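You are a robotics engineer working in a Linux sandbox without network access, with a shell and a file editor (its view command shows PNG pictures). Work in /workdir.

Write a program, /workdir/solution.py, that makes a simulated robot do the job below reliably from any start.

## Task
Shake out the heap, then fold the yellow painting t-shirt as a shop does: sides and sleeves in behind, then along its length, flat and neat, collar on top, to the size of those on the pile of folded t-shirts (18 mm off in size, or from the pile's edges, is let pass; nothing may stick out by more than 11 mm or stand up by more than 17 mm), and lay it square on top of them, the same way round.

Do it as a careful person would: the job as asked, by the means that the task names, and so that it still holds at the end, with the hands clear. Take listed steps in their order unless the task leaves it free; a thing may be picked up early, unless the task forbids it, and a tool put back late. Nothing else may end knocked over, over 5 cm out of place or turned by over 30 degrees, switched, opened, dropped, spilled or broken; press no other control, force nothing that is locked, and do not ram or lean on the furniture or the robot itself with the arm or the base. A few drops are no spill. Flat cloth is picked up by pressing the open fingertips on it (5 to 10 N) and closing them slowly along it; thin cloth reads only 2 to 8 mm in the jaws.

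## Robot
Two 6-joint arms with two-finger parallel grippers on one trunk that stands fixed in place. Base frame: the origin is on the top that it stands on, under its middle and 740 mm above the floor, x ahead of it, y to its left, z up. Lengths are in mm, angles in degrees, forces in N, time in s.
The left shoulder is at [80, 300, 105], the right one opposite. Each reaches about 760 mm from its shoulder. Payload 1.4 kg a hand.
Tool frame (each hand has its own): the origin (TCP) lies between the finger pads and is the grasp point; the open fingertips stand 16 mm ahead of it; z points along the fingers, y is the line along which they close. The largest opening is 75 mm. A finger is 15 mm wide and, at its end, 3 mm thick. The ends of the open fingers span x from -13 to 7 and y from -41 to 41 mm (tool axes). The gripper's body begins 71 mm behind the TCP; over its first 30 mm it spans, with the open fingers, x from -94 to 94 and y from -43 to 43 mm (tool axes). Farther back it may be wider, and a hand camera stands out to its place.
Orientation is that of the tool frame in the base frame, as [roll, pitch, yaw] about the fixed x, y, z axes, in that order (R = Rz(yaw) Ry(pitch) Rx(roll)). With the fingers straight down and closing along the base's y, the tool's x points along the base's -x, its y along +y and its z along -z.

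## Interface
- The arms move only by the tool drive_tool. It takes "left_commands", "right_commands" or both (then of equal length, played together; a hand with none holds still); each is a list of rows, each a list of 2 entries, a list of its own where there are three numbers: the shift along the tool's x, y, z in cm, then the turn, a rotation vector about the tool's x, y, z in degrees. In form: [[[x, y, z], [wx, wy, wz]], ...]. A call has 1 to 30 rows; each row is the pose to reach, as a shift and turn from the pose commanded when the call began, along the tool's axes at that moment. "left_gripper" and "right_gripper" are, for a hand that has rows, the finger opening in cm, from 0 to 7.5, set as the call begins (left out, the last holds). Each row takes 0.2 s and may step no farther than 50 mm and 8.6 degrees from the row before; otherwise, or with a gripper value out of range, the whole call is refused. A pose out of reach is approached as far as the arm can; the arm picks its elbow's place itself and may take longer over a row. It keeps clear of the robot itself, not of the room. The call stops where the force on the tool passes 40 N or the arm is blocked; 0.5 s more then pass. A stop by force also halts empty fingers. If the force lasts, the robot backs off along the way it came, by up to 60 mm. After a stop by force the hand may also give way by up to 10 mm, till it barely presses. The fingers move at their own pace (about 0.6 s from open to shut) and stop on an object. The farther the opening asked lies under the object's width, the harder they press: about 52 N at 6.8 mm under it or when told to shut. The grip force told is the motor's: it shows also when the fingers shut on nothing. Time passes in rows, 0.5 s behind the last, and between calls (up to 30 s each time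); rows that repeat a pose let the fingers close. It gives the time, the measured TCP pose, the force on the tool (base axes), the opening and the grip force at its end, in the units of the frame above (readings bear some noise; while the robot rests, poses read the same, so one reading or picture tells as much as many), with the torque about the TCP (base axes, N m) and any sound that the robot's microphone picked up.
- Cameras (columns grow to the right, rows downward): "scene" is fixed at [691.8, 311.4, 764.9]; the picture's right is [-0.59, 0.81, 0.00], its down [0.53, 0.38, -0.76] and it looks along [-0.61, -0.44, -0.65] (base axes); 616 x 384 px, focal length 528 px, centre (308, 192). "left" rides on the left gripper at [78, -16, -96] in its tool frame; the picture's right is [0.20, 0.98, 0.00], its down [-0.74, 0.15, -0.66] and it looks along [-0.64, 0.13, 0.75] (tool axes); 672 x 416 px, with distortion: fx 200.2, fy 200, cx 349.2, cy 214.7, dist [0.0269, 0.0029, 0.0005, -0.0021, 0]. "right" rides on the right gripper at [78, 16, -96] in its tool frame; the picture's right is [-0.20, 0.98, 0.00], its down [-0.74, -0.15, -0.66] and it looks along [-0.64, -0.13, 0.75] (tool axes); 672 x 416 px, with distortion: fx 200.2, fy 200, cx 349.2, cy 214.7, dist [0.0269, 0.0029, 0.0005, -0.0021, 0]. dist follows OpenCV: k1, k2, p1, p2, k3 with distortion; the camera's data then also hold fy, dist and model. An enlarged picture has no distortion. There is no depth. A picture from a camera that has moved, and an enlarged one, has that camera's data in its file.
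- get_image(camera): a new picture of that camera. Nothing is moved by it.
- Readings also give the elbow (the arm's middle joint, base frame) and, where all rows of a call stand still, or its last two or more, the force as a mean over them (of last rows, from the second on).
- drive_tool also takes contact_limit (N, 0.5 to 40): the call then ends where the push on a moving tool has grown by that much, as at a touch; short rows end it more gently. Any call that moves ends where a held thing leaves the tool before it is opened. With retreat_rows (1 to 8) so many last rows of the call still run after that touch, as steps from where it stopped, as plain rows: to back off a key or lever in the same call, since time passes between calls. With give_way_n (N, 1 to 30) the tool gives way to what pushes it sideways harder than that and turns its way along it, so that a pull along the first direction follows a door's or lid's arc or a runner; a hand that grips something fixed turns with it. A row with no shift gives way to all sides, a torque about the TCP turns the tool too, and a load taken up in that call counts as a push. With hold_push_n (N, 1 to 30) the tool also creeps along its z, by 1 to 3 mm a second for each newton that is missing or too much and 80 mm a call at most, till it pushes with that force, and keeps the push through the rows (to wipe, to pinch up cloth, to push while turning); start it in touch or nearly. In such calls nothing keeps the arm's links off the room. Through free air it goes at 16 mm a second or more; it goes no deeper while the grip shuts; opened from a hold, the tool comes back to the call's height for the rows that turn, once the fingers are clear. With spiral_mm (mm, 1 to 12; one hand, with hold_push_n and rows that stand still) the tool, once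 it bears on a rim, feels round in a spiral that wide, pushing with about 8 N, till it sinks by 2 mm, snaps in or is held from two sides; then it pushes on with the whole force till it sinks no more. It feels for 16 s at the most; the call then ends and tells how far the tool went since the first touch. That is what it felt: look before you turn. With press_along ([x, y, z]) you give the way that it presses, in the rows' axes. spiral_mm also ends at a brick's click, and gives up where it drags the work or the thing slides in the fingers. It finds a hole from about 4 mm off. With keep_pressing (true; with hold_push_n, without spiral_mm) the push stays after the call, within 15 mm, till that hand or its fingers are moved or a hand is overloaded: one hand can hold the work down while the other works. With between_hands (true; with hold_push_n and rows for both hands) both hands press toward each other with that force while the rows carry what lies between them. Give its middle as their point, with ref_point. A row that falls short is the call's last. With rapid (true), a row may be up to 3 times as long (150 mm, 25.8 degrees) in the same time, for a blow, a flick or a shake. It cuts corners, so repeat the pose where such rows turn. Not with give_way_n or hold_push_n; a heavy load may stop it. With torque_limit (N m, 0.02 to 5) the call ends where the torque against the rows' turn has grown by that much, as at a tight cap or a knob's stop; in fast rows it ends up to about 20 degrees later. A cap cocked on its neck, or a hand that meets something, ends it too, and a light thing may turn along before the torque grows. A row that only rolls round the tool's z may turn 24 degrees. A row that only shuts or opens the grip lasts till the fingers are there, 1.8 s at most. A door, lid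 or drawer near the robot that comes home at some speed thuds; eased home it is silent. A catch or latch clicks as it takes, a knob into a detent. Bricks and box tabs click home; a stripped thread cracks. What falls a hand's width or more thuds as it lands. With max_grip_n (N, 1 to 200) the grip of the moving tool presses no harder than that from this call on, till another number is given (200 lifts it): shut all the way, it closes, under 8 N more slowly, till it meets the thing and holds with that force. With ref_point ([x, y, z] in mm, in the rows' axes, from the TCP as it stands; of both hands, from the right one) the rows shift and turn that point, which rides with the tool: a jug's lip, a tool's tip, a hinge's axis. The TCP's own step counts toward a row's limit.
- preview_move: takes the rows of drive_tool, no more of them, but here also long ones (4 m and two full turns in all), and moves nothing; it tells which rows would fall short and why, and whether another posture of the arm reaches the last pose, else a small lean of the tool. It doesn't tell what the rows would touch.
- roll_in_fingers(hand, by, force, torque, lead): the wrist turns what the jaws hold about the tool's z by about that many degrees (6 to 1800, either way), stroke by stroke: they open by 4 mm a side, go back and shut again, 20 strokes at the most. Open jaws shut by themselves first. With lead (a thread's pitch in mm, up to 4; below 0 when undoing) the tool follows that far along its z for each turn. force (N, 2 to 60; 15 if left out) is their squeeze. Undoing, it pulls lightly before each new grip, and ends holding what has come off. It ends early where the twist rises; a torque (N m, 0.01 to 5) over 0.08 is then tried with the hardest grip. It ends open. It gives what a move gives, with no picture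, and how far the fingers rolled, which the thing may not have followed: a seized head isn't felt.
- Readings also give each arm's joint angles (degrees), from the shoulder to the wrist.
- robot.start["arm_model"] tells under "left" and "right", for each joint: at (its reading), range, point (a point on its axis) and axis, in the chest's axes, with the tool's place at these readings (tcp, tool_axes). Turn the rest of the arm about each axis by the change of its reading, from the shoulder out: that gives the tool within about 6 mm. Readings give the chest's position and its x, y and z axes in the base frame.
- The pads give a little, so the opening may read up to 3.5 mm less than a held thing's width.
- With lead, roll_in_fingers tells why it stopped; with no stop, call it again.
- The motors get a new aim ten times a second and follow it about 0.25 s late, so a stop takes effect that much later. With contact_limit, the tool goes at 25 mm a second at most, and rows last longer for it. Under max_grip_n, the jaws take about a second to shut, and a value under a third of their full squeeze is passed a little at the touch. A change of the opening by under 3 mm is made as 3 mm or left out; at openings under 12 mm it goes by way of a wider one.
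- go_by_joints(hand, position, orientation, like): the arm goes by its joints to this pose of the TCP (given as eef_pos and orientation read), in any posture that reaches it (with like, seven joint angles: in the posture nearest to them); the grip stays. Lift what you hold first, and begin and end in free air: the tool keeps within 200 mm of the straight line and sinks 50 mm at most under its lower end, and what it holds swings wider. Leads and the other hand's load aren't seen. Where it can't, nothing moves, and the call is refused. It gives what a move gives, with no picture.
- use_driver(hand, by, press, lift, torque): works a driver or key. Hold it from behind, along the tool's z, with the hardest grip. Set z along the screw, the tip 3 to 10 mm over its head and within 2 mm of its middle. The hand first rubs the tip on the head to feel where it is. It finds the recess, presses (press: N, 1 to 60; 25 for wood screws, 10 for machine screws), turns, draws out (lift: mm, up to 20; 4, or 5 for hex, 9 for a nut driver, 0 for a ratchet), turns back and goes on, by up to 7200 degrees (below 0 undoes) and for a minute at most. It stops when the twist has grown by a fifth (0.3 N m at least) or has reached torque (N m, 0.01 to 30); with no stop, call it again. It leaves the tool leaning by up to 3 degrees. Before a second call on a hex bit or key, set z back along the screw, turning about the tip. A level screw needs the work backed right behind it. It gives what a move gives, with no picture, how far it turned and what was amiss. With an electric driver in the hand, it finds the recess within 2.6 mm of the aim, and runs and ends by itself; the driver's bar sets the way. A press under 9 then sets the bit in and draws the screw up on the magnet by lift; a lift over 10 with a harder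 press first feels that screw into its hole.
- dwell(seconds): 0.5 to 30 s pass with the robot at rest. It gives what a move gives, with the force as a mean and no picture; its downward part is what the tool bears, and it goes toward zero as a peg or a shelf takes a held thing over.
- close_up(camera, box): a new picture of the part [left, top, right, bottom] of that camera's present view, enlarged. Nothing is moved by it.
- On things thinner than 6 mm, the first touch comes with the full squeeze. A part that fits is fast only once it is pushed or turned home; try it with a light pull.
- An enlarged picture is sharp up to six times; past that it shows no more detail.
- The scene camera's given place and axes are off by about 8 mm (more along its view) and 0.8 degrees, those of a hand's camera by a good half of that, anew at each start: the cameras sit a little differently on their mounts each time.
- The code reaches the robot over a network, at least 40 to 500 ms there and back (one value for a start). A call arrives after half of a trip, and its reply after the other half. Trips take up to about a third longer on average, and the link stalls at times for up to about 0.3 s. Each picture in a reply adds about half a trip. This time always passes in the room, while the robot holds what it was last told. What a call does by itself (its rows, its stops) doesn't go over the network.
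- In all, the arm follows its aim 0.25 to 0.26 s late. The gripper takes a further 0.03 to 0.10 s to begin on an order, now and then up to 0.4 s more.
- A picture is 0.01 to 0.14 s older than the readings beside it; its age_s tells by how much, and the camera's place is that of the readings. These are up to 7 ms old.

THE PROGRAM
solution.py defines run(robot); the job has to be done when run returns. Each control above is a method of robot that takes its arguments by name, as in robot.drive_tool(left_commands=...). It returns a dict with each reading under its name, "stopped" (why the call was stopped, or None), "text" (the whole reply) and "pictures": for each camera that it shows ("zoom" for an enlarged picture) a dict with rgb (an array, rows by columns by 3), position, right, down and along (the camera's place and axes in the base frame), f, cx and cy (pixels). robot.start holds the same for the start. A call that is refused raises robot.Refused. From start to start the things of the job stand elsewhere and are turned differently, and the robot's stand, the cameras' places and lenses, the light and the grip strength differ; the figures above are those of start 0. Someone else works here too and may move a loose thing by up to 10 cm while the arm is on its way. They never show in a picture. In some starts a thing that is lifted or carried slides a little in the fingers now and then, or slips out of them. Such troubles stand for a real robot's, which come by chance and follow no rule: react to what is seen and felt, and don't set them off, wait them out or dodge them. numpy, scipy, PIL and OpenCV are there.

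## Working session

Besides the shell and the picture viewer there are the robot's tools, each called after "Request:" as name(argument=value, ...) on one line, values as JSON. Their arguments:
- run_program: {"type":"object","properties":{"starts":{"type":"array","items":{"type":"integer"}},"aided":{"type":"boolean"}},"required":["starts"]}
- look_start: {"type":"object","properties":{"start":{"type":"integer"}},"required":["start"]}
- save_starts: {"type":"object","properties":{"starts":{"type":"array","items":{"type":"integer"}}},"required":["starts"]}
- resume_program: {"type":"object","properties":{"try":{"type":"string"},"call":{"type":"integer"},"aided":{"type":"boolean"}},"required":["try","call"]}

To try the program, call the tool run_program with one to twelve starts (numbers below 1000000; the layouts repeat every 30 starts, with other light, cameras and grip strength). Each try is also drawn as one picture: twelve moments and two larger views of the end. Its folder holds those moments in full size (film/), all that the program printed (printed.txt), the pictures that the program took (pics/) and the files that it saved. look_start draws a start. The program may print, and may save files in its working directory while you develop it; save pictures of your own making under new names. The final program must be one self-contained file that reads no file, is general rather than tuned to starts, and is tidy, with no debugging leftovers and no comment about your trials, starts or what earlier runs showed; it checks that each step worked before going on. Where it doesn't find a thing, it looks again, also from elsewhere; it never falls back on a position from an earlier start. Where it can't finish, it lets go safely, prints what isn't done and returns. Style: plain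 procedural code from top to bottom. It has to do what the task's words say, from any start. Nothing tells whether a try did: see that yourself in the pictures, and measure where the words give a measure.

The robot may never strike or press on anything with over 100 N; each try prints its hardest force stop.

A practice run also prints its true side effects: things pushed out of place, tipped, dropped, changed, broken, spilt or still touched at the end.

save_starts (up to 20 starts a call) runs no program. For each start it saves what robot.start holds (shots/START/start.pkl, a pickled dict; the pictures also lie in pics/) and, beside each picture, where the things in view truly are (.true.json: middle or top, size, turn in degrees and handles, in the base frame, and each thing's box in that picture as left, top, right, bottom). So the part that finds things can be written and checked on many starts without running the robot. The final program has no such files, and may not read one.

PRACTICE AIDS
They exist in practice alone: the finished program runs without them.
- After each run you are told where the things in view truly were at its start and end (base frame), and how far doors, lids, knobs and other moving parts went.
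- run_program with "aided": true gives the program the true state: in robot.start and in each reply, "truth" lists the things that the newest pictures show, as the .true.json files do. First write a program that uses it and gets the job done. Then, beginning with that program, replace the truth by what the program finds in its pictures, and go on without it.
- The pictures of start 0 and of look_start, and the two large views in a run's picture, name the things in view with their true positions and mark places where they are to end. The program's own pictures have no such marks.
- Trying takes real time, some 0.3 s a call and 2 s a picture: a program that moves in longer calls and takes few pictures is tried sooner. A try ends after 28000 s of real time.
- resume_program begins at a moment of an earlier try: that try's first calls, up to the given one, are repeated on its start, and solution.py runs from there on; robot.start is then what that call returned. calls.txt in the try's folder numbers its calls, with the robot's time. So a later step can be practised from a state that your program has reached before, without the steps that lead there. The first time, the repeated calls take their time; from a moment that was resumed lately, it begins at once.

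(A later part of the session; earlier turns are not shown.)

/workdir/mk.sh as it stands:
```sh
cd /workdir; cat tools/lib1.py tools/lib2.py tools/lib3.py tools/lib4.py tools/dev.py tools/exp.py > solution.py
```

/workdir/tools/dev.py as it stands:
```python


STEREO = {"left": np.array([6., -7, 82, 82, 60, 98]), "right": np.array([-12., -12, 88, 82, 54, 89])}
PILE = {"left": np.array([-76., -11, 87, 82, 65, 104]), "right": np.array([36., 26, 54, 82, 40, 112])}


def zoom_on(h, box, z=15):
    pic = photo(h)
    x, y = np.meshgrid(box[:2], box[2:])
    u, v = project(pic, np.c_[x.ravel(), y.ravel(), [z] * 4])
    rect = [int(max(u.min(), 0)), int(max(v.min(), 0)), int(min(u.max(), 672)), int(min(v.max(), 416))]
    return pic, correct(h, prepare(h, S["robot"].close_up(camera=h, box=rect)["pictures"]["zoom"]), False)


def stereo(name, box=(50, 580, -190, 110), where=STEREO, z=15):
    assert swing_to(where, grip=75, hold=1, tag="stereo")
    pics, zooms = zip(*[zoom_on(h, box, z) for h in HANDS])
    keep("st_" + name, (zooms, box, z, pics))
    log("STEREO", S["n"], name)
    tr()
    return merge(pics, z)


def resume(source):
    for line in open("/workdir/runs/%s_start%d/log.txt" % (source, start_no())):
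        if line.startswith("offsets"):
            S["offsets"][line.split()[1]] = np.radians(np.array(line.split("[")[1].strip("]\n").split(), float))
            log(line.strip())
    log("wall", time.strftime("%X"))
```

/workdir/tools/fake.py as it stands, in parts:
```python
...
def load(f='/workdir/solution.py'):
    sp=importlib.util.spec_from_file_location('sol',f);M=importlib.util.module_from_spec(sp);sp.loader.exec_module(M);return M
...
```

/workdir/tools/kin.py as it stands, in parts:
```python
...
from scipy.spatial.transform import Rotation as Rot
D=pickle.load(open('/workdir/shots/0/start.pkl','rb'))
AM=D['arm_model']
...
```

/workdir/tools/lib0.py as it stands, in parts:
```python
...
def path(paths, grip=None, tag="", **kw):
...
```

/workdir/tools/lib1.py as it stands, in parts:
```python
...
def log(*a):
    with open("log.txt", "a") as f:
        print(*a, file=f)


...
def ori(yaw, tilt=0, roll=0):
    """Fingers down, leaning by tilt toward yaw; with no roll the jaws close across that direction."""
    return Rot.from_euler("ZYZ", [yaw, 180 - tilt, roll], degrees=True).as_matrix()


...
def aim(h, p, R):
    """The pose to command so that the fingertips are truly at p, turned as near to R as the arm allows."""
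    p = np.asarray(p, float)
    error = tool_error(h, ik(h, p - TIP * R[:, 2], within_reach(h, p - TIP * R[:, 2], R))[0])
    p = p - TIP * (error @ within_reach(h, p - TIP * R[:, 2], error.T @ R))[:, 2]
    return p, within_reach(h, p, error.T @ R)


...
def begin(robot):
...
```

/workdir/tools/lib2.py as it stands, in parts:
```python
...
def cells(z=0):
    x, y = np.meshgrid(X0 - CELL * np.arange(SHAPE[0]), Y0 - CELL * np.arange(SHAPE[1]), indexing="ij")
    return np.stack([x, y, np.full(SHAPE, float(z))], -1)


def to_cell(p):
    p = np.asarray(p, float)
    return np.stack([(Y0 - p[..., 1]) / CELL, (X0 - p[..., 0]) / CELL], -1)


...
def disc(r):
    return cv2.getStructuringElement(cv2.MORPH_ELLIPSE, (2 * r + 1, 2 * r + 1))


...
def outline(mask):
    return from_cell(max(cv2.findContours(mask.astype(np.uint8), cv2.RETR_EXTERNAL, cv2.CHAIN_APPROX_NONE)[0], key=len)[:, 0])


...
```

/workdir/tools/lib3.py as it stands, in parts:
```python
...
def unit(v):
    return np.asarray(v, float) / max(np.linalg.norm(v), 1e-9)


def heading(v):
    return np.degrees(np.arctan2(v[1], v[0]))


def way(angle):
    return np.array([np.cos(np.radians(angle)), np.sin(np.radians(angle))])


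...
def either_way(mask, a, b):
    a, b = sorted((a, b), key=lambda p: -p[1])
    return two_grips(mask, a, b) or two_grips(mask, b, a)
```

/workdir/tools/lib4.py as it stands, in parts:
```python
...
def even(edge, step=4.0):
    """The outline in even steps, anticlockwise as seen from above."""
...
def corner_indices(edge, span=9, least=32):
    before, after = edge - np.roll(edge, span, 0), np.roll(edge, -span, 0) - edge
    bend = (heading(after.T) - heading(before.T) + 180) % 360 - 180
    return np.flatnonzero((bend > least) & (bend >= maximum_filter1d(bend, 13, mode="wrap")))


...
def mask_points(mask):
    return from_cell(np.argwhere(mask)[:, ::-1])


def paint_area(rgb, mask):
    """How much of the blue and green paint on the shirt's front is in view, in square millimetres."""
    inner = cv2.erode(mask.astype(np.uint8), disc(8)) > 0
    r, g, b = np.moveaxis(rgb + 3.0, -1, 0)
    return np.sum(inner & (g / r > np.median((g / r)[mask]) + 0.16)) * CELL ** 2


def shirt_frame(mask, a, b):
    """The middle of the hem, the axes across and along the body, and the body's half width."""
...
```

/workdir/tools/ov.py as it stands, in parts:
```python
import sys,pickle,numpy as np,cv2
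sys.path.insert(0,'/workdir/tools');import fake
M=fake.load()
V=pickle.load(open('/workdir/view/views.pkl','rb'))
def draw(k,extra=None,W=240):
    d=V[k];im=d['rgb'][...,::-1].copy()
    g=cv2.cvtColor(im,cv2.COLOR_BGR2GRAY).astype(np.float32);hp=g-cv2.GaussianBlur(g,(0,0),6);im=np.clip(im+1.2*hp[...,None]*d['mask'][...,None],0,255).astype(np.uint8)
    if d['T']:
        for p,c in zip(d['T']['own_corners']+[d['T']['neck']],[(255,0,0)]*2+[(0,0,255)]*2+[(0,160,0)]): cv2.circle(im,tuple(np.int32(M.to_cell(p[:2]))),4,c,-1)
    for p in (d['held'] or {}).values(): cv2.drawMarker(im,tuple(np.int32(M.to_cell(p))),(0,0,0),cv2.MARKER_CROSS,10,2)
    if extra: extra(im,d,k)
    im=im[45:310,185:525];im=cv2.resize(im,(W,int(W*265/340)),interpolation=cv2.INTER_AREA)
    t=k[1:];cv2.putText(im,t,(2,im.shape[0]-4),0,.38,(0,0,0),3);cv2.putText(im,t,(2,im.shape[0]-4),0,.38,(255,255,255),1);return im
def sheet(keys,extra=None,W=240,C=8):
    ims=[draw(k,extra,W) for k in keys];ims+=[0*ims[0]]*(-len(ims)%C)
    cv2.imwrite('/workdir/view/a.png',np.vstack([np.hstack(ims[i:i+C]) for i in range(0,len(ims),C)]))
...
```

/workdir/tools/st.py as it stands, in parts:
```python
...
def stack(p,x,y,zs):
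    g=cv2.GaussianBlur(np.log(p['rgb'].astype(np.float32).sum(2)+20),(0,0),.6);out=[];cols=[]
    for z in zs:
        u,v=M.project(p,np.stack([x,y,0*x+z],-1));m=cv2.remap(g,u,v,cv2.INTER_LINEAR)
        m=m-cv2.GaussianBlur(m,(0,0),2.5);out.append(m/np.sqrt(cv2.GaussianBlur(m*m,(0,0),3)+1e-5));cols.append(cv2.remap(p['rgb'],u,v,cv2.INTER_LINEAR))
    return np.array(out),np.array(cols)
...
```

View /workdir/view/a.png

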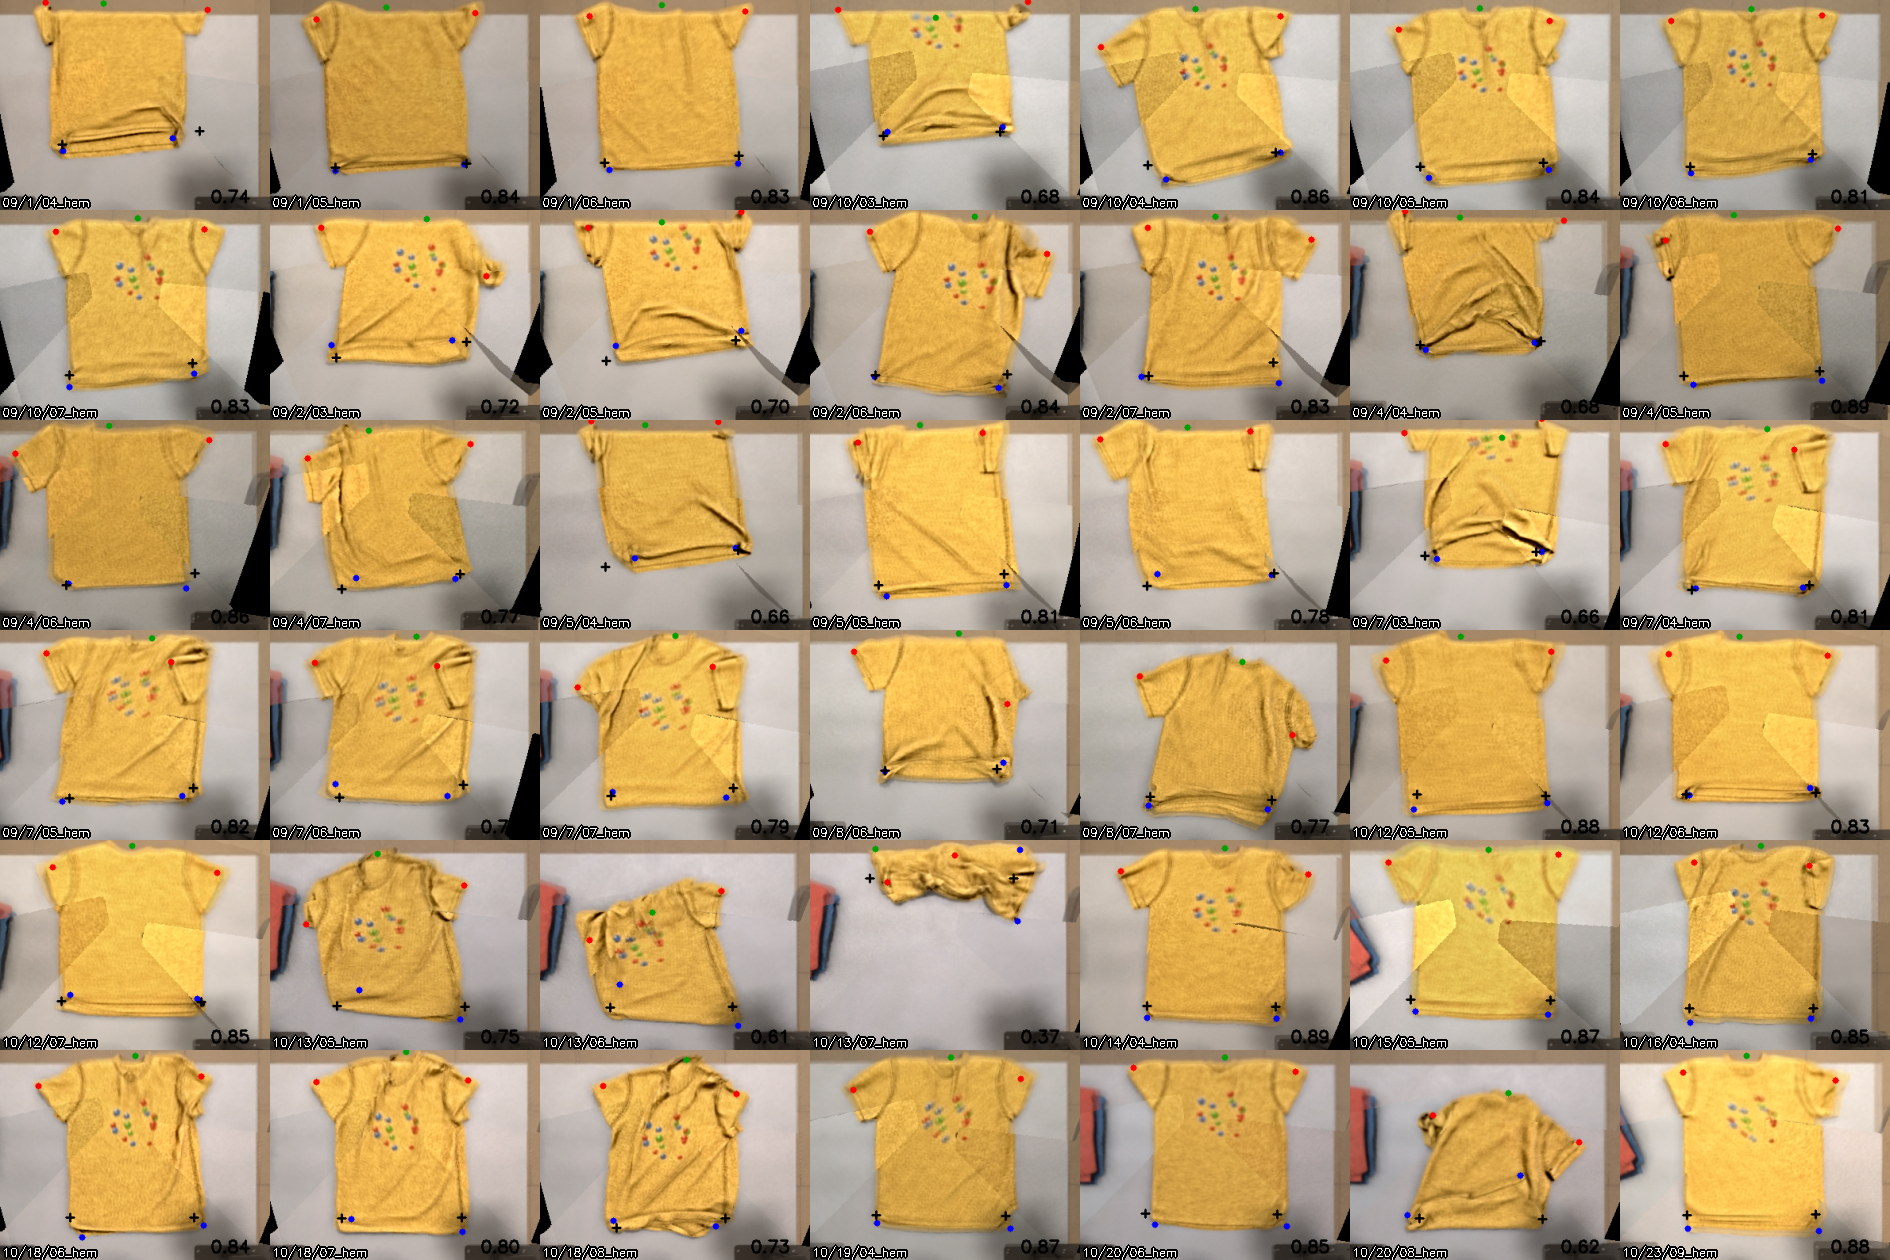

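```bash
cd /workdir; cat > tools/lib5.py <<'F'


# Half of the flat shirt, across and along from the middle of its hem, and its hem corners, cuffs and shoulders.
HALF = np.array([(0, 0), (172, 0), (172, 285), (222, 272), (268, 362), (176, 462), (58, 486), (0, 470)], np.float32)
MARKS = np.array([(172, 0), (-172, 0), (255, 335), (-255, 335), (176, 455), (-176, 455)], float)
# How near a hold by two of these marks (or by any other place, last) comes to a flat shirt.
WORTH = np.array([[0.0, 1.0, 0.5, 0.3, 0.5, 0.3, 0.15],
                  [1.0, 0.0, 0.3, 0.5, 0.3, 0.5, 0.15],
                  [0.5, 0.3, 0.0, 0.7, 0.0, 0.6, 0.2],
                  [0.3, 0.5, 0.7, 0.0, 0.6, 0.0, 0.2],
                  [0.5, 0.3, 0.0, 0.6, 0.0, 0.5, 0.15],
                  [0.3, 0.5, 0.6, 0.0, 0.5, 0.0, 0.15],
                  [0.15, 0.15, 0.2, 0.2, 0.15, 0.15, 0.05]])


def pattern(step, least, most):
    """Places on the flat shirt that lie between least and most from its edge."""
    shape = np.vstack([HALF, HALF[-2:0:-1] * np.float32([-1, 1])])
    grid = np.stack(np.meshgrid(np.arange(-270.0, 271, step), np.arange(0.0, 490, step)), -1).reshape(-1, 2)
    return grid[[least <= cv2.pointPolygonTest(shape, tuple(p), True) < most for p in grid]]


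def hung(points, a, b, span, depth):
    """Where places of the flat shirt come to lie, along and below the line of two grips, when it hangs by a and b."""
    e, length = unit(b - a), np.linalg.norm(b - a)
    along, below = (points - a) @ e, (points - a) @ [-e[1], e[0]]
    beyond = along - np.clip(along, 0, length)
    return np.c_[(along - beyond) * span / length + 0.4 * beyond, depth * np.sqrt(below ** 2 + 0.7 * beyond ** 2)]


def creases(rgb, mask):
    inner = cv2.erode(mask.astype(np.uint8), disc(4))
    return np.minimum(cv2.morphologyEx(np.log(rgb[..., 0] + np.float32(10)), cv2.MORPH_BLACKHAT, disc(3)), 0.3) * inner, inner.astype(np.float32)


def guess_marks(rgb, mask, corners, held):
    """Fits the hanging pattern to a shirt that was laid down from two grips: the likely places of its marks, with weights."""
    start, span = held["left"], np.linalg.norm(held["right"] - held["left"])
    e = unit(held["right"] - start)
    axes = np.array([e, np.sign((mask_points(mask).mean(0) - start) @ [e[1], -e[0]]) * np.array([e[1], -e[0]])])
    grid = np.float32(to_cell(start + np.stack(np.meshgrid(np.arange(-120, 720, 10), np.arange(-10, 550, 10)), -1) @ axes))
    seen = cv2.remap(mask.astype(np.uint8), grid, None, cv2.INTER_NEAREST)
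    seen[0] = 0
    dark, inner = (cv2.GaussianBlur(im, (0, 0), 5) for im in creases(rgb, mask))
    rough = cv2.remap(dark / (inner + 0.05), grid, None, cv2.INTER_LINEAR)
    rough = (rough - rough[seen > 0].mean()) / rough[seen > 0].std() * seen

    def draw(points):
        im = np.zeros(seen.shape, np.uint8)
        im[tuple(np.clip(np.int32(np.round((points + [120, 10]) / 10)), 0, [83, 55]).T[::-1])] = 1
        return cv2.morphologyEx(im, cv2.MORPH_CLOSE, np.ones((3, 3), np.uint8)) > 0

    def distance(im):
        return np.minimum(cv2.distanceTransform(np.uint8(im == 0), cv2.DIST_L2, 3), 6)
    cloth, spots, outside = pattern(10, 2, 999), pattern(27, 4, 40), distance(seen)
    sleeve = np.abs(cloth[:, 0]) > 176
    costs, places = [], []
    for a in spots[spots[:, 0] >= 0]:
        for b in spots[np.abs(np.linalg.norm(spots - a, axis=1) - span) < 62]:
            for depth in (0.7, 0.8, 0.9):
                points, marks = hung(cloth, a, b, span, depth), start + hung(MARKS, a, b, span, depth) @ axes
                body, upper = draw(points[~sleeve]), draw(points[sleeve | (cloth[:, 1] > 330)])
                costs.append(2.5 * outside[body & ~upper].sum() + (outside - 1.2 * rough)[upper].sum() + 1.35 * distance(body | upper)[seen > 0].sum()
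                             + 1.9 * np.minimum(np.linalg.norm(marks[:2, None] - corners, axis=2).min(1), 70).sum()
                             + 0.4 * abs(np.linalg.norm(b - a) - span) + 870 * depth)
                places.append(marks)
    if not costs:
        return np.zeros((0, 6, 2)), np.zeros(0)
    best = np.argsort(costs)[:150]
    weights = np.exp((min(costs) - np.array(costs)[best]) / 100)
    return np.array(places)[best], weights / weights.sum()


def promising_pairs(rgb, mask, held):
    """Pairs of the outline's corners, the best to lift by first: (chance that they are the hem's, corner, corner)."""
    edge = even(outline(mask))
    corners = edge[corner_indices(edge, 9, 35)]
    hull = cv2.approxPolyDP(cv2.convexHull(edge.astype(np.float32)), 12, True)[:, 0]
    corners = np.array(list(corners) + [p for p in hull if not any(np.linalg.norm(p - c) < 40 for c in corners)], float)
    gaps = np.linalg.norm(corners[:, None] - corners, axis=2)
    worth, hem = 0.2 * gaps / 500, 0 * gaps
    if len(held) == 2:
        places, weights = guess_marks(rgb, mask, corners, held)
        away = np.linalg.norm(places[:, None] - corners[:, None], axis=3)
        near = np.exp(-(away / 75) ** 2 - (away - away.min(1, keepdims=True)) / 25)
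        share = np.concatenate([near, np.full(near.shape[:2] + (1,), 0.12)], 2)
        share /= share.sum(2, keepdims=True)
        worth = 0.3 * worth + np.einsum("k,kia,ab,kjb->ij", weights, share, WORTH, share, optimize=True)
        hem = np.einsum("k,ki,kj->ij", weights, share[..., 0], share[..., 1])
        again = np.linalg.norm(corners[:, None] - list(held.values()), axis=2).min(1) < 70
        worth[np.ix_(again, again)] *= 0.3
    order = sorted(zip(*np.nonzero(np.triu(gaps > 230))), key=lambda ij: -worth[ij])
    return [(hem[i, j] + hem[j, i], corners[i], corners[j]) for i, j in order]
F
sed -i 's#tools/lib4.py tools/dev.py#tools/lib4.py tools/lib5.py tools/dev.py#' mk.sh; sh mk.sh; cat > /tmp/pp.py <<'F'
import sys;sys.path.insert(0,'/workdir/tools')
from ov import *
class R: pass
r=R();r.start=pickle.load(open('/workdir/shots/0/start.pkl','rb'));M.begin(r)
ks=[k for k in V if k.endswith(('out','far')) and V[k]['held'] and len(V[k]['held'])==2 and all(a in k for a in sys.argv[1:])]
res=[]
def extra(im,d,k):
    for n,(p,a,b) in enumerate(M.promising_pairs(d['rgb'],d['mask'],d['held'])):
        g=M.either_way(d['mask'],a,b)
        if g or n==0: cv2.line(im,tuple(np.int32(M.to_cell(a))),tuple(np.int32(M.to_cell(b))),(255,255,255) if g else (0,0,0),2)
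        if g: break
    cv2.putText(im,'%.2f %d'%(p,n),(430,300),0,.7,(0,0,0),2)
    T=np.array(d['T']['own_corners'])[:,:2];s=''
    for q in (a,b):
        e=np.linalg.norm(T-q,axis=1);s+='HHCC'[e.argmin()] if e.min()<55 else '-'
    res.append((s,round(p,2)))
sheet(ks,extra,240,8);print(sorted(res,key=lambda t:-t[1]))
F
time python /tmp/pp.py
```

```text
[('HH', np.float64(0.78)), ('HH', np.float64(0.77)), ('HH', np.float64(0.76)), ('HH', np.float64(0.76)), ('HH', np.float64(0.76)), ('HH', np.float64(0.74)), ('HH', np.float64(0.74)), ('HH', np.float64(0.74)), ('HH', np.float64(0.73)), ('HH', np.float64(0.72)), ('HH', np.float64(0.72)), ('HH', np.float64(0.7)), ('HH', np.float64(0.67)), ('HH', np.float64(0.67)), ('HH', np.float64(0.53)), ('HH', np.float64(0.46)), ('-H', np.float64(0.45)), ('HH', np.float64(0.45)), ('HH', np.float64(0.4)), ('HH', np.float64(0.38)), ('--', np.float64(0.38)), ('HH', np.float64(0.37)), ('-H', np.float64(0.37)), ('HH', np.float64(0.36)), ('H-', np.float64(0.36)), ('H-', np.float64(0.35)), ('C-', np.float64(0.35)), ('HH', np.float64(0.3)), ('H-', np.float64(0.25)), ('HC', np.float64(0.21)), ('HH', np.float64(0.2)), ('HC', np.float64(0.2)), ('HH', np.float64(0.14)), ('-C', np.float64(0.09)), ('-H', np.float64(0.06)), ('CH', np.float64(0.04)), ('HC', np.float64(0.01)), ('--', np.float64(0.0)), ('--', np.float64(0.0)), ('HC', np.float64(0.0)), ('C-', np.float64(0.0)), ('-C', np.float64(0.0)), ('CC', np.float64(0.0)), ('--', np.float64(0.0)), ('-C', np.float64(0.0)), ('--', np.float64(0.0)), ('--', np.float64(0.0)), ('C-', np.float64(0.0)), ('CC', np.float64(0.0)), ('--', np.float64(0.0)), ('H-', np.float64(0.0)), ('H-', np.float64(0.0)), ('H-', np.float64(0.0)), ('CH', np.float64(0.0)), ('C-', np.float64(0.0))]
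real	0m49.805s
user	0m48.939s
sys	0m0.438s
```

View /workdir/view/a.png

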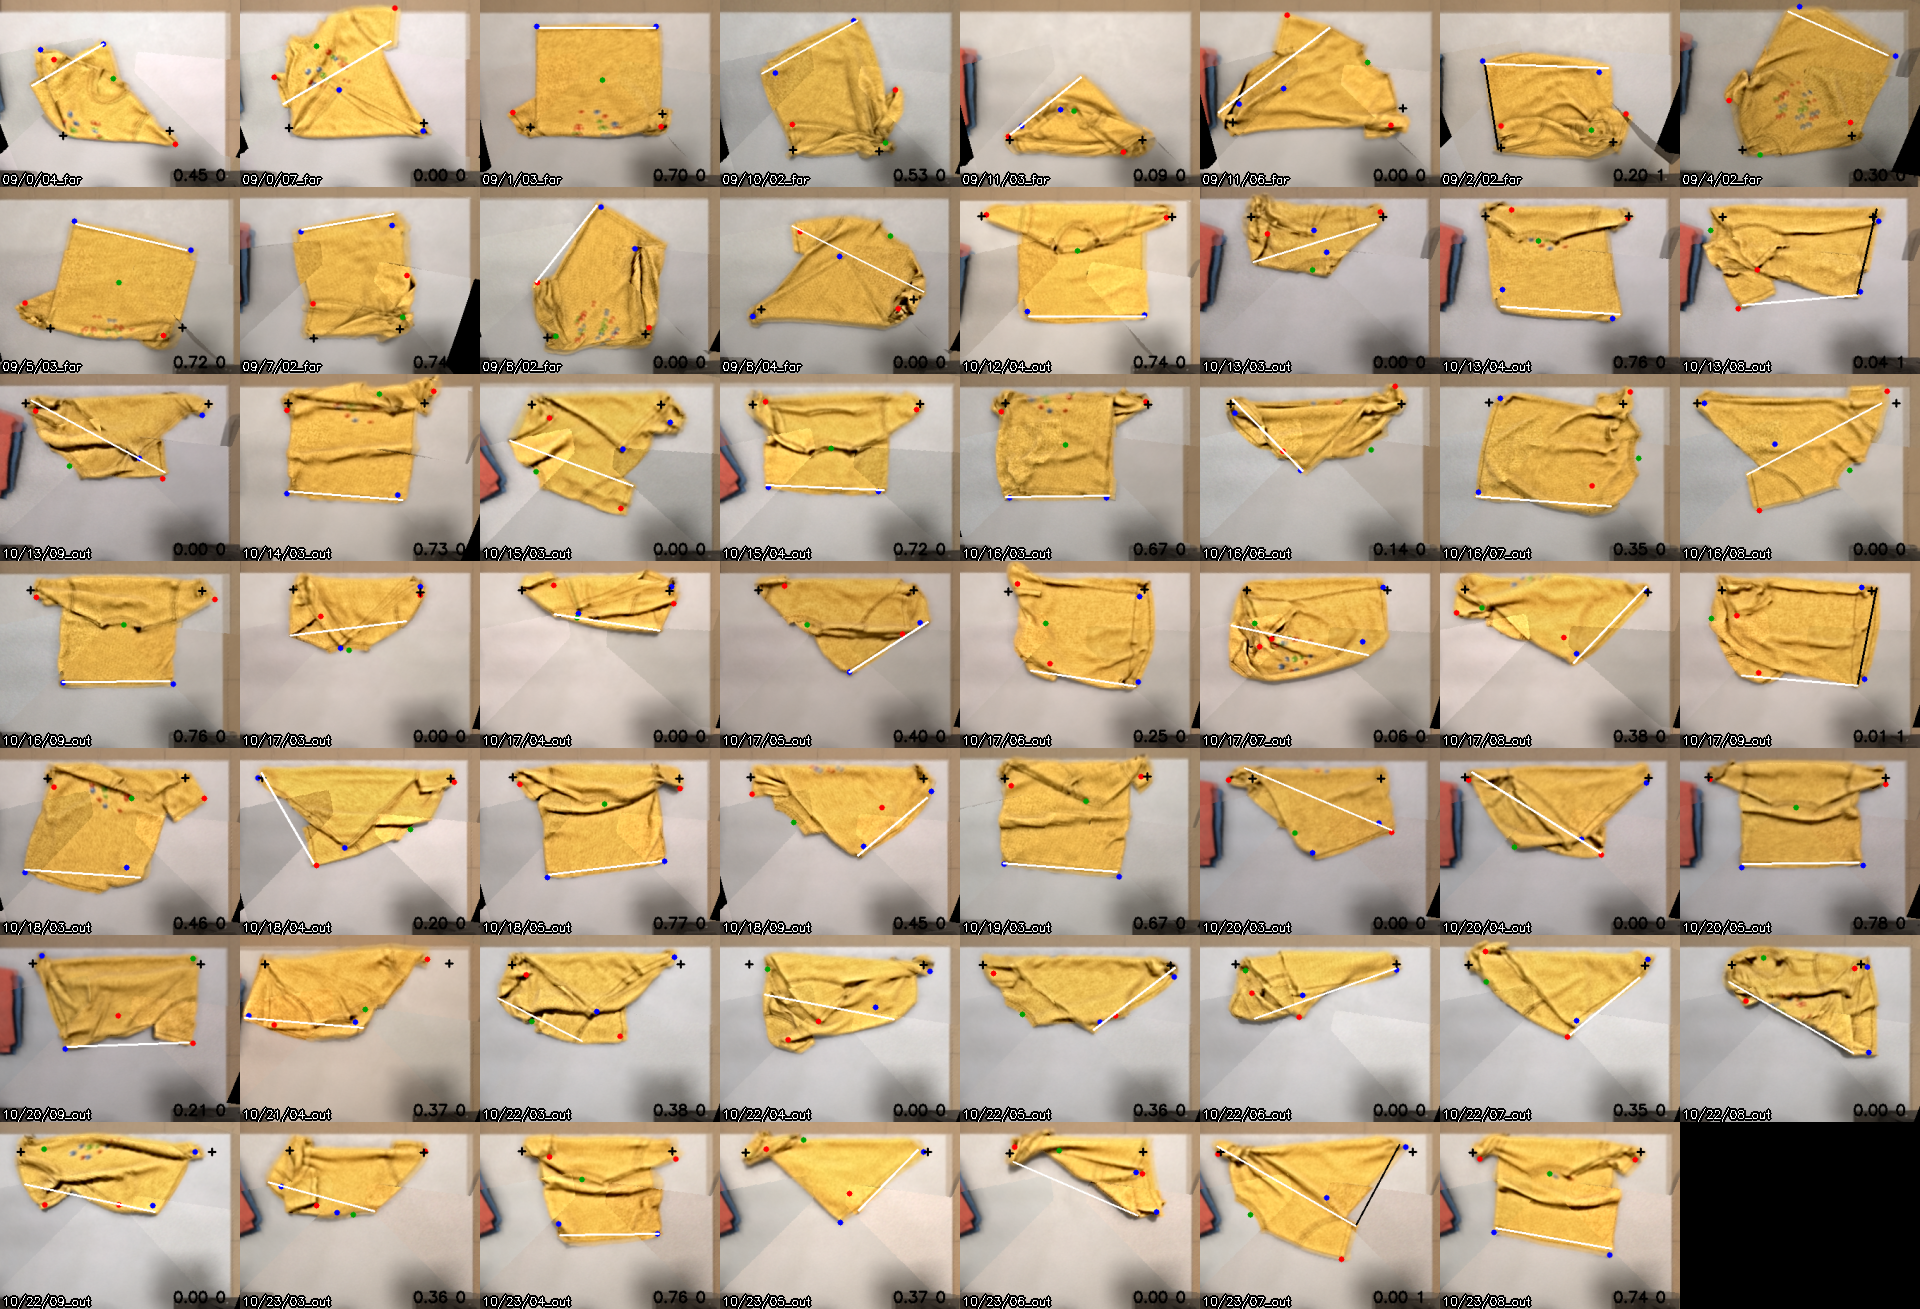

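```bash
cd /workdir; cat > /tmp/hv.py <<'F'
import sys;sys.path.insert(0,'/workdir/tools')
from ov import *
class R: pass
r=R();r.start=pickle.load(open('/workdir/shots/0/start.pkl','rb'));M.begin(r)
for d in range(600,760,20):
    p=np.array([60,300])+d*M.way(-50);pt,Rm=M.aim('left',np.r_[p,0],M.ori(-50));print(d,round(np.degrees(np.arccos(-Rm[2,2]))),end='; ')
print()
ks=[k for k in V if k.endswith('hem')]
def extra(im,d,k):
    mask,rgb=d['mask'],d['rgb']
    fr=M.shirt_frame(mask,d['held']['left'],d['held']['right'])
    if fr is None: print(k,None);return
    o,ax,half=fr
    u,v=ax@(M.mask_points(mask)-o).T
    w=[(u[abs(v-t)<5].max()-u[abs(v-t)<5].min())/2 for t in (60,120,180,230)] if v.max()>240 else [0]*4
    dark,inner=M.creases(rgb,mask);uu,vv=np.moveaxis((M.cells()[...,:2]-o)@ax.T,-1,0)
    r,g,b=np.moveaxis(rgb+3.,-1,0);paint=cv2.dilate(np.uint8(abs(g/r-np.median((g/r)[mask]))>.07),M.disc(3))>0
    sel=(inner>0)&(abs(uu)<140)&(vv>50)&(vv<400)&~paint
    sl=[(round(np.sum((s*u>half+10)&(v>230))*4),round((s*u[v>230]).max()-half)) if v.max()>240 else 0 for s in (1,-1)]
    T=d['T'];n=ax@(np.array(T['neck'][:2])-o);hc=(np.array(T['own_corners'])[:2,:2]-o)@ax.T
    print('%-14s open %.2f ang %3d half %3d w %s crease %4.1f %4.1f sl %s len %d neck %s hemc %s paint %d'%(k,T['lies_open'],M.heading(ax[1]),half,np.int32(w),1000*dark[sel].mean(),100*(dark[sel]>.07).mean(),sl,v.max(),np.int32(n),np.int32(hc).ravel(),M.paint_area(rgb,mask)))
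    for s in (-105,0,105): cv2.line(im,*[tuple(np.int32(M.to_cell(o+s*ax[0]+t*ax[1]))) for t in (0,480)],(255,255,255),1)
sheet(ks,extra,270,7)
F
python /tmp/hv.py
```

```text
600 31; 620 35; 640 39; 660 44; 680 48; 700 53; 720 59; 740 65; 
009/1/04_hem   open 0.74 ang  -1 half 165 w [162 168 168 161] crease 11.4  2.4 sl [(1960, 45), (1356, 44)] len 365 neck [ 39 378] hemc [-141   41  134    4] paint 0
009/1/05_hem   open 0.84 ang   3 half 173 w [170 175 174 171] crease  8.0  0.1 sl [(1876, 40), (2296, 49)] len 427 neck [  6 408] hemc [-163    0  159    5] paint 0
009/1/06_hem   open 0.83 ang   3 half 171 w [166 174 173 171] crease  7.8  0.1 sl [(1772, 40), (1540, 44)] len 418 neck [  0 411] hemc [-170    1  154    4] paint 0
009/10/03_hem  open 0.68 ang   5 half 169 w [170 171 171 165] crease 10.2  1.4 sl [(2560, 57), (1232, 59)] len 334 neck [ -5 303] hemc [ 143   29 -144   11] paint 216
009/10/04_hem  open 0.86 ang  14 half 168 w [163 168 176 170] crease  8.6  0.1 sl [(4640, 58), (4916, 75)] len 438 neck [-25 421] hemc [ 151   23 -144   18] paint 936
009/10/05_hem  open 0.84 ang   7 half 168 w [165 167 173 172] crease  8.5  0.0 sl [(976, 24), (3364, 58)] len 435 neck [-22 432] hemc [ 159   25 -142    5] paint 852
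009/10/06_hem  open 0.81 ang   3 half 167 w [168 165 169 168] crease  9.6  0.1 sl [(1692, 38), (2940, 53)] len 414 neck [-11 410] hemc [ 164    4 -139   21] paint 1056
009/10/07_hem  open 0.83 ang   3 half 169 w [167 168 172 173] crease  9.1  0.2 sl [(1264, 32), (3536, 57)] len 414 neck [-17 415] hemc [ 179    0 -136   15] paint 996
009/2/03_hem   open 0.72 ang -10 half 171 w [163 168 168 215] crease  9.4  0.8 sl [(5680, 90), (1664, 47)] len 369 neck [ -3 364] hemc [ 173    8 -123   76] paint 952
009/2/05_hem   open 0.70 ang  10 half 166 w [168 168 167 173] crease 12.3  2.6 sl [(2680, 44), (1820, 49)] len 369 neck [ -3 337] hemc [ 167   50 -150   31] paint 840
009/2/06_hem   open 0.84 ang -13 half 159 w [158 156 165 165] crease 12.1  1.5 sl [(8608, 97), (3776, 50)] len 451 neck [  7 448] hemc [ 157   -4 -151   41] paint 1084
009/2/07_hem   open 0.83 ang  -3 half 162 w [167 160 161 161] crease 10.3  0.3 sl [(3404, 55), (5672, 75)] len 431 neck [ 14 427] hemc [ 174   12 -172   17] paint 984
009/4/04_hem   open 0.68 ang  12 half 160 w [157 161 161 164] crease 19.0  5.7 sl [(0, 6), (1968, 71)] len 389 neck [ -5 345] hemc [-121   -3  148   36] paint 0
009/4/05_hem   open 0.89 ang   8 half 173 w [172 172 178 170] crease 12.4  0.1 sl [(1524, 28), (5148, 73)] len 428 neck [ -6 417] hemc [-162  -28  158   10] paint 0
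009/4/06_hem   open 0.86 ang   7 half 170 w [169 169 174 166] crease 12.5  0.1 sl [(4788, 61), (4324, 70)] len 418 neck [ -8 399] hemc [-148  -30  143   18] paint 0
009/4/07_hem   open 0.77 ang  14 half 164 w [164 166 171 173] crease 14.2  2.0 sl [(552, 20), (3940, 69)] len 426 neck [ -5 397] hemc [-120  -19  120   47] paint 0
009/5/04_hem   open 0.66 ang  16 half 167 w [160 175 169 168] crease 11.2  1.4 sl [(0, -6), (132, 19)] len 396 neck [  1 367] hemc [-126    5  124   52] paint 0
009/5/05_hem   open 0.81 ang   9 half 175 w [175 174 179 170] crease  8.9  0.5 sl [(4, 10), (304, 21)] len 440 neck [  4 432] hemc [-143   -1  157   19] paint 0
009/5/06_hem   open 0.78 ang  12 half 166 w [158 164 173 167] crease 10.5  0.5 sl [(2304, 41), (2808, 52)] len 452 neck [-23 405] hemc [-150   -2  129   60] paint 0
009/7/03_hem   open 0.66 ang   1 half 160 w [154 165 162 160] crease 13.1  4.2 sl [(820, 35), (788, 29)] len 341 neck [-33 319] hemc [ 141   19 -123   29] paint 88
009/7/04_hem   open 0.81 ang   0 half 171 w [169 174 174 172] crease  8.2  0.9 sl [(2796, 47), (168, 14)] len 401 neck [-38 398] hemc [ 143   -3 -126   -2] paint 412
009/7/05_hem   open 0.82 ang  -3 half 173 w [172 175 174 170] crease 11.2  1.6 sl [(3772, 61), (0, 0)] len 416 neck [-30 410] hemc [ 165  -16 -133   17] paint 404
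009/7/06_hem   open 0.79 ang  -3 half 171 w [171 175 173 170] crease 11.8  2.2 sl [(4056, 61), (0, -2)] len 411 neck [-25 409] hemc [ 156   26 -126   13] paint 496
009/7/07_hem   open 0.79 ang   5 half 171 w [172 169 176 170] crease  9.9  1.9 sl [(1824, 41), (840, 24)] len 425 neck [-38 420] hemc [ 156   41 -128    1] paint 488
009/8/06_hem   open 0.71 ang  -1 half 166 w [161 163 164 200] crease 12.8  2.5 sl [(5184, 80), (52, 18)] len 346 neck [-19 364] hemc [-140   41  155    9] paint 0
009/8/07_hem   open 0.77 ang -14 half 168 w [156 162 162 220] crease 14.8  2.1 sl [(6100, 94), (1556, 42)] len 397 neck [ 12 386] hemc [-141   42  152  -22] paint 0
010/12/05_hem  open 0.88 ang   7 half 177 w [175 173 182 175] crease  8.6  0.0 sl [(472, 22), (3932, 56)] len 464 neck [ -7 446] hemc [-169    2  165   30] paint 0
010/12/06_hem  open 0.83 ang   4 half 178 w [174 180 181 173] crease  7.0  0.1 sl [(300, 18), (3600, 59)] len 422 neck [ -9 414] hemc [-156   19  148   26] paint 0
010/12/07_hem  open 0.85 ang   2 half 176 w [172 179 179 175] crease  6.4  0.1 sl [(872, 27), (3884, 63)] len 434 neck [-16 426] hemc [-162   33  157   58] paint 0
010/13/05_hem  open 0.75 ang  12 half 164 w [160 165 167 172] crease 13.7  2.4 sl [(476, 20), (2456, 55)] len 415 neck [-24 412] hemc [  92   84 -139  -41] paint 936
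010/13/06_hem  open 0.61 ang  17 half 160 w [156 161 162 171] crease 15.4  3.6 sl [(0, 3), (1704, 46)] len 329 neck [-25 277] hemc [ 108  128 -146  -58] paint 796
010/13/07_hem None
010/14/04_hem  open 0.89 ang   0 half 170 w [174 171 171 165] crease 10.3  0.9 sl [(5020, 71), (3316, 60)] len 426 neck [-21 432] hemc [ 174    2 -151    1] paint 744
010/15/05_hem  open 0.87 ang   1 half 173 w [173 171 175 175] crease  6.3  0.1 sl [(3796, 62), (3112, 60)] len 431 neck [-17 423] hemc [ 178   20 -155    4] paint 312
010/16/04_hem  open 0.85 ang  -2 half 163 w [164 164 164 161] crease 12.6  1.4 sl [(1644, 37), (416, 20)] len 428 neck [ -8 432] hemc [ 154  -20 -150    0] paint 820
010/18/06_hem  open 0.84 ang   3 half 162 w [166 162 163 161] crease 12.8  1.8 sl [(3020, 59), (1220, 40)] len 433 neck [-21 439] hemc [ 142   -8 -165    0] paint 908
010/18/07_hem  open 0.80 ang   2 half 160 w [164 161 161 159] crease 12.6  1.9 sl [(1864, 46), (796, 34)] len 446 neck [-28 453] hemc [ 131   38 -146   -8] paint 852
010/18/08_hem  open 0.73 ang  -4 half 158 w [157 160 159 155] crease 18.0  5.3 sl [(2676, 52), (16, 11)] len 440 neck [-12 430] hemc [ 138   11 -120   18] paint 964
010/19/04_hem  open 0.87 ang   2 half 170 w [172 169 173 171] crease 10.5  0.3 sl [(4524, 62), (2948, 51)] len 425 neck [-23 427] hemc [ 177   15 -158   -9] paint 600
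010/20/06_hem  open 0.85 ang  -1 half 163 w [166 164 162 163] crease  7.2  0.1 sl [(3688, 67), (1732, 41)] len 420 neck [ -7 430] hemc [ 162    6 -169    7] paint 776
010/20/08_hem  open 0.62 ang -14 half 164 w [158 154 173 200] crease 11.6  3.1 sl [(364, 37), (1208, 45)] len 347 neck [  4 347] hemc [-76 154 173 -15] paint 0
010/23/09_hem  open 0.88 ang   0 half 170 w [167 169 172 171] crease  4.1  0.1 sl [(2288, 46), (2016, 35)] len 425 neck [ 15 436] hemc [ 165    0 -164   -7] paint 284
```

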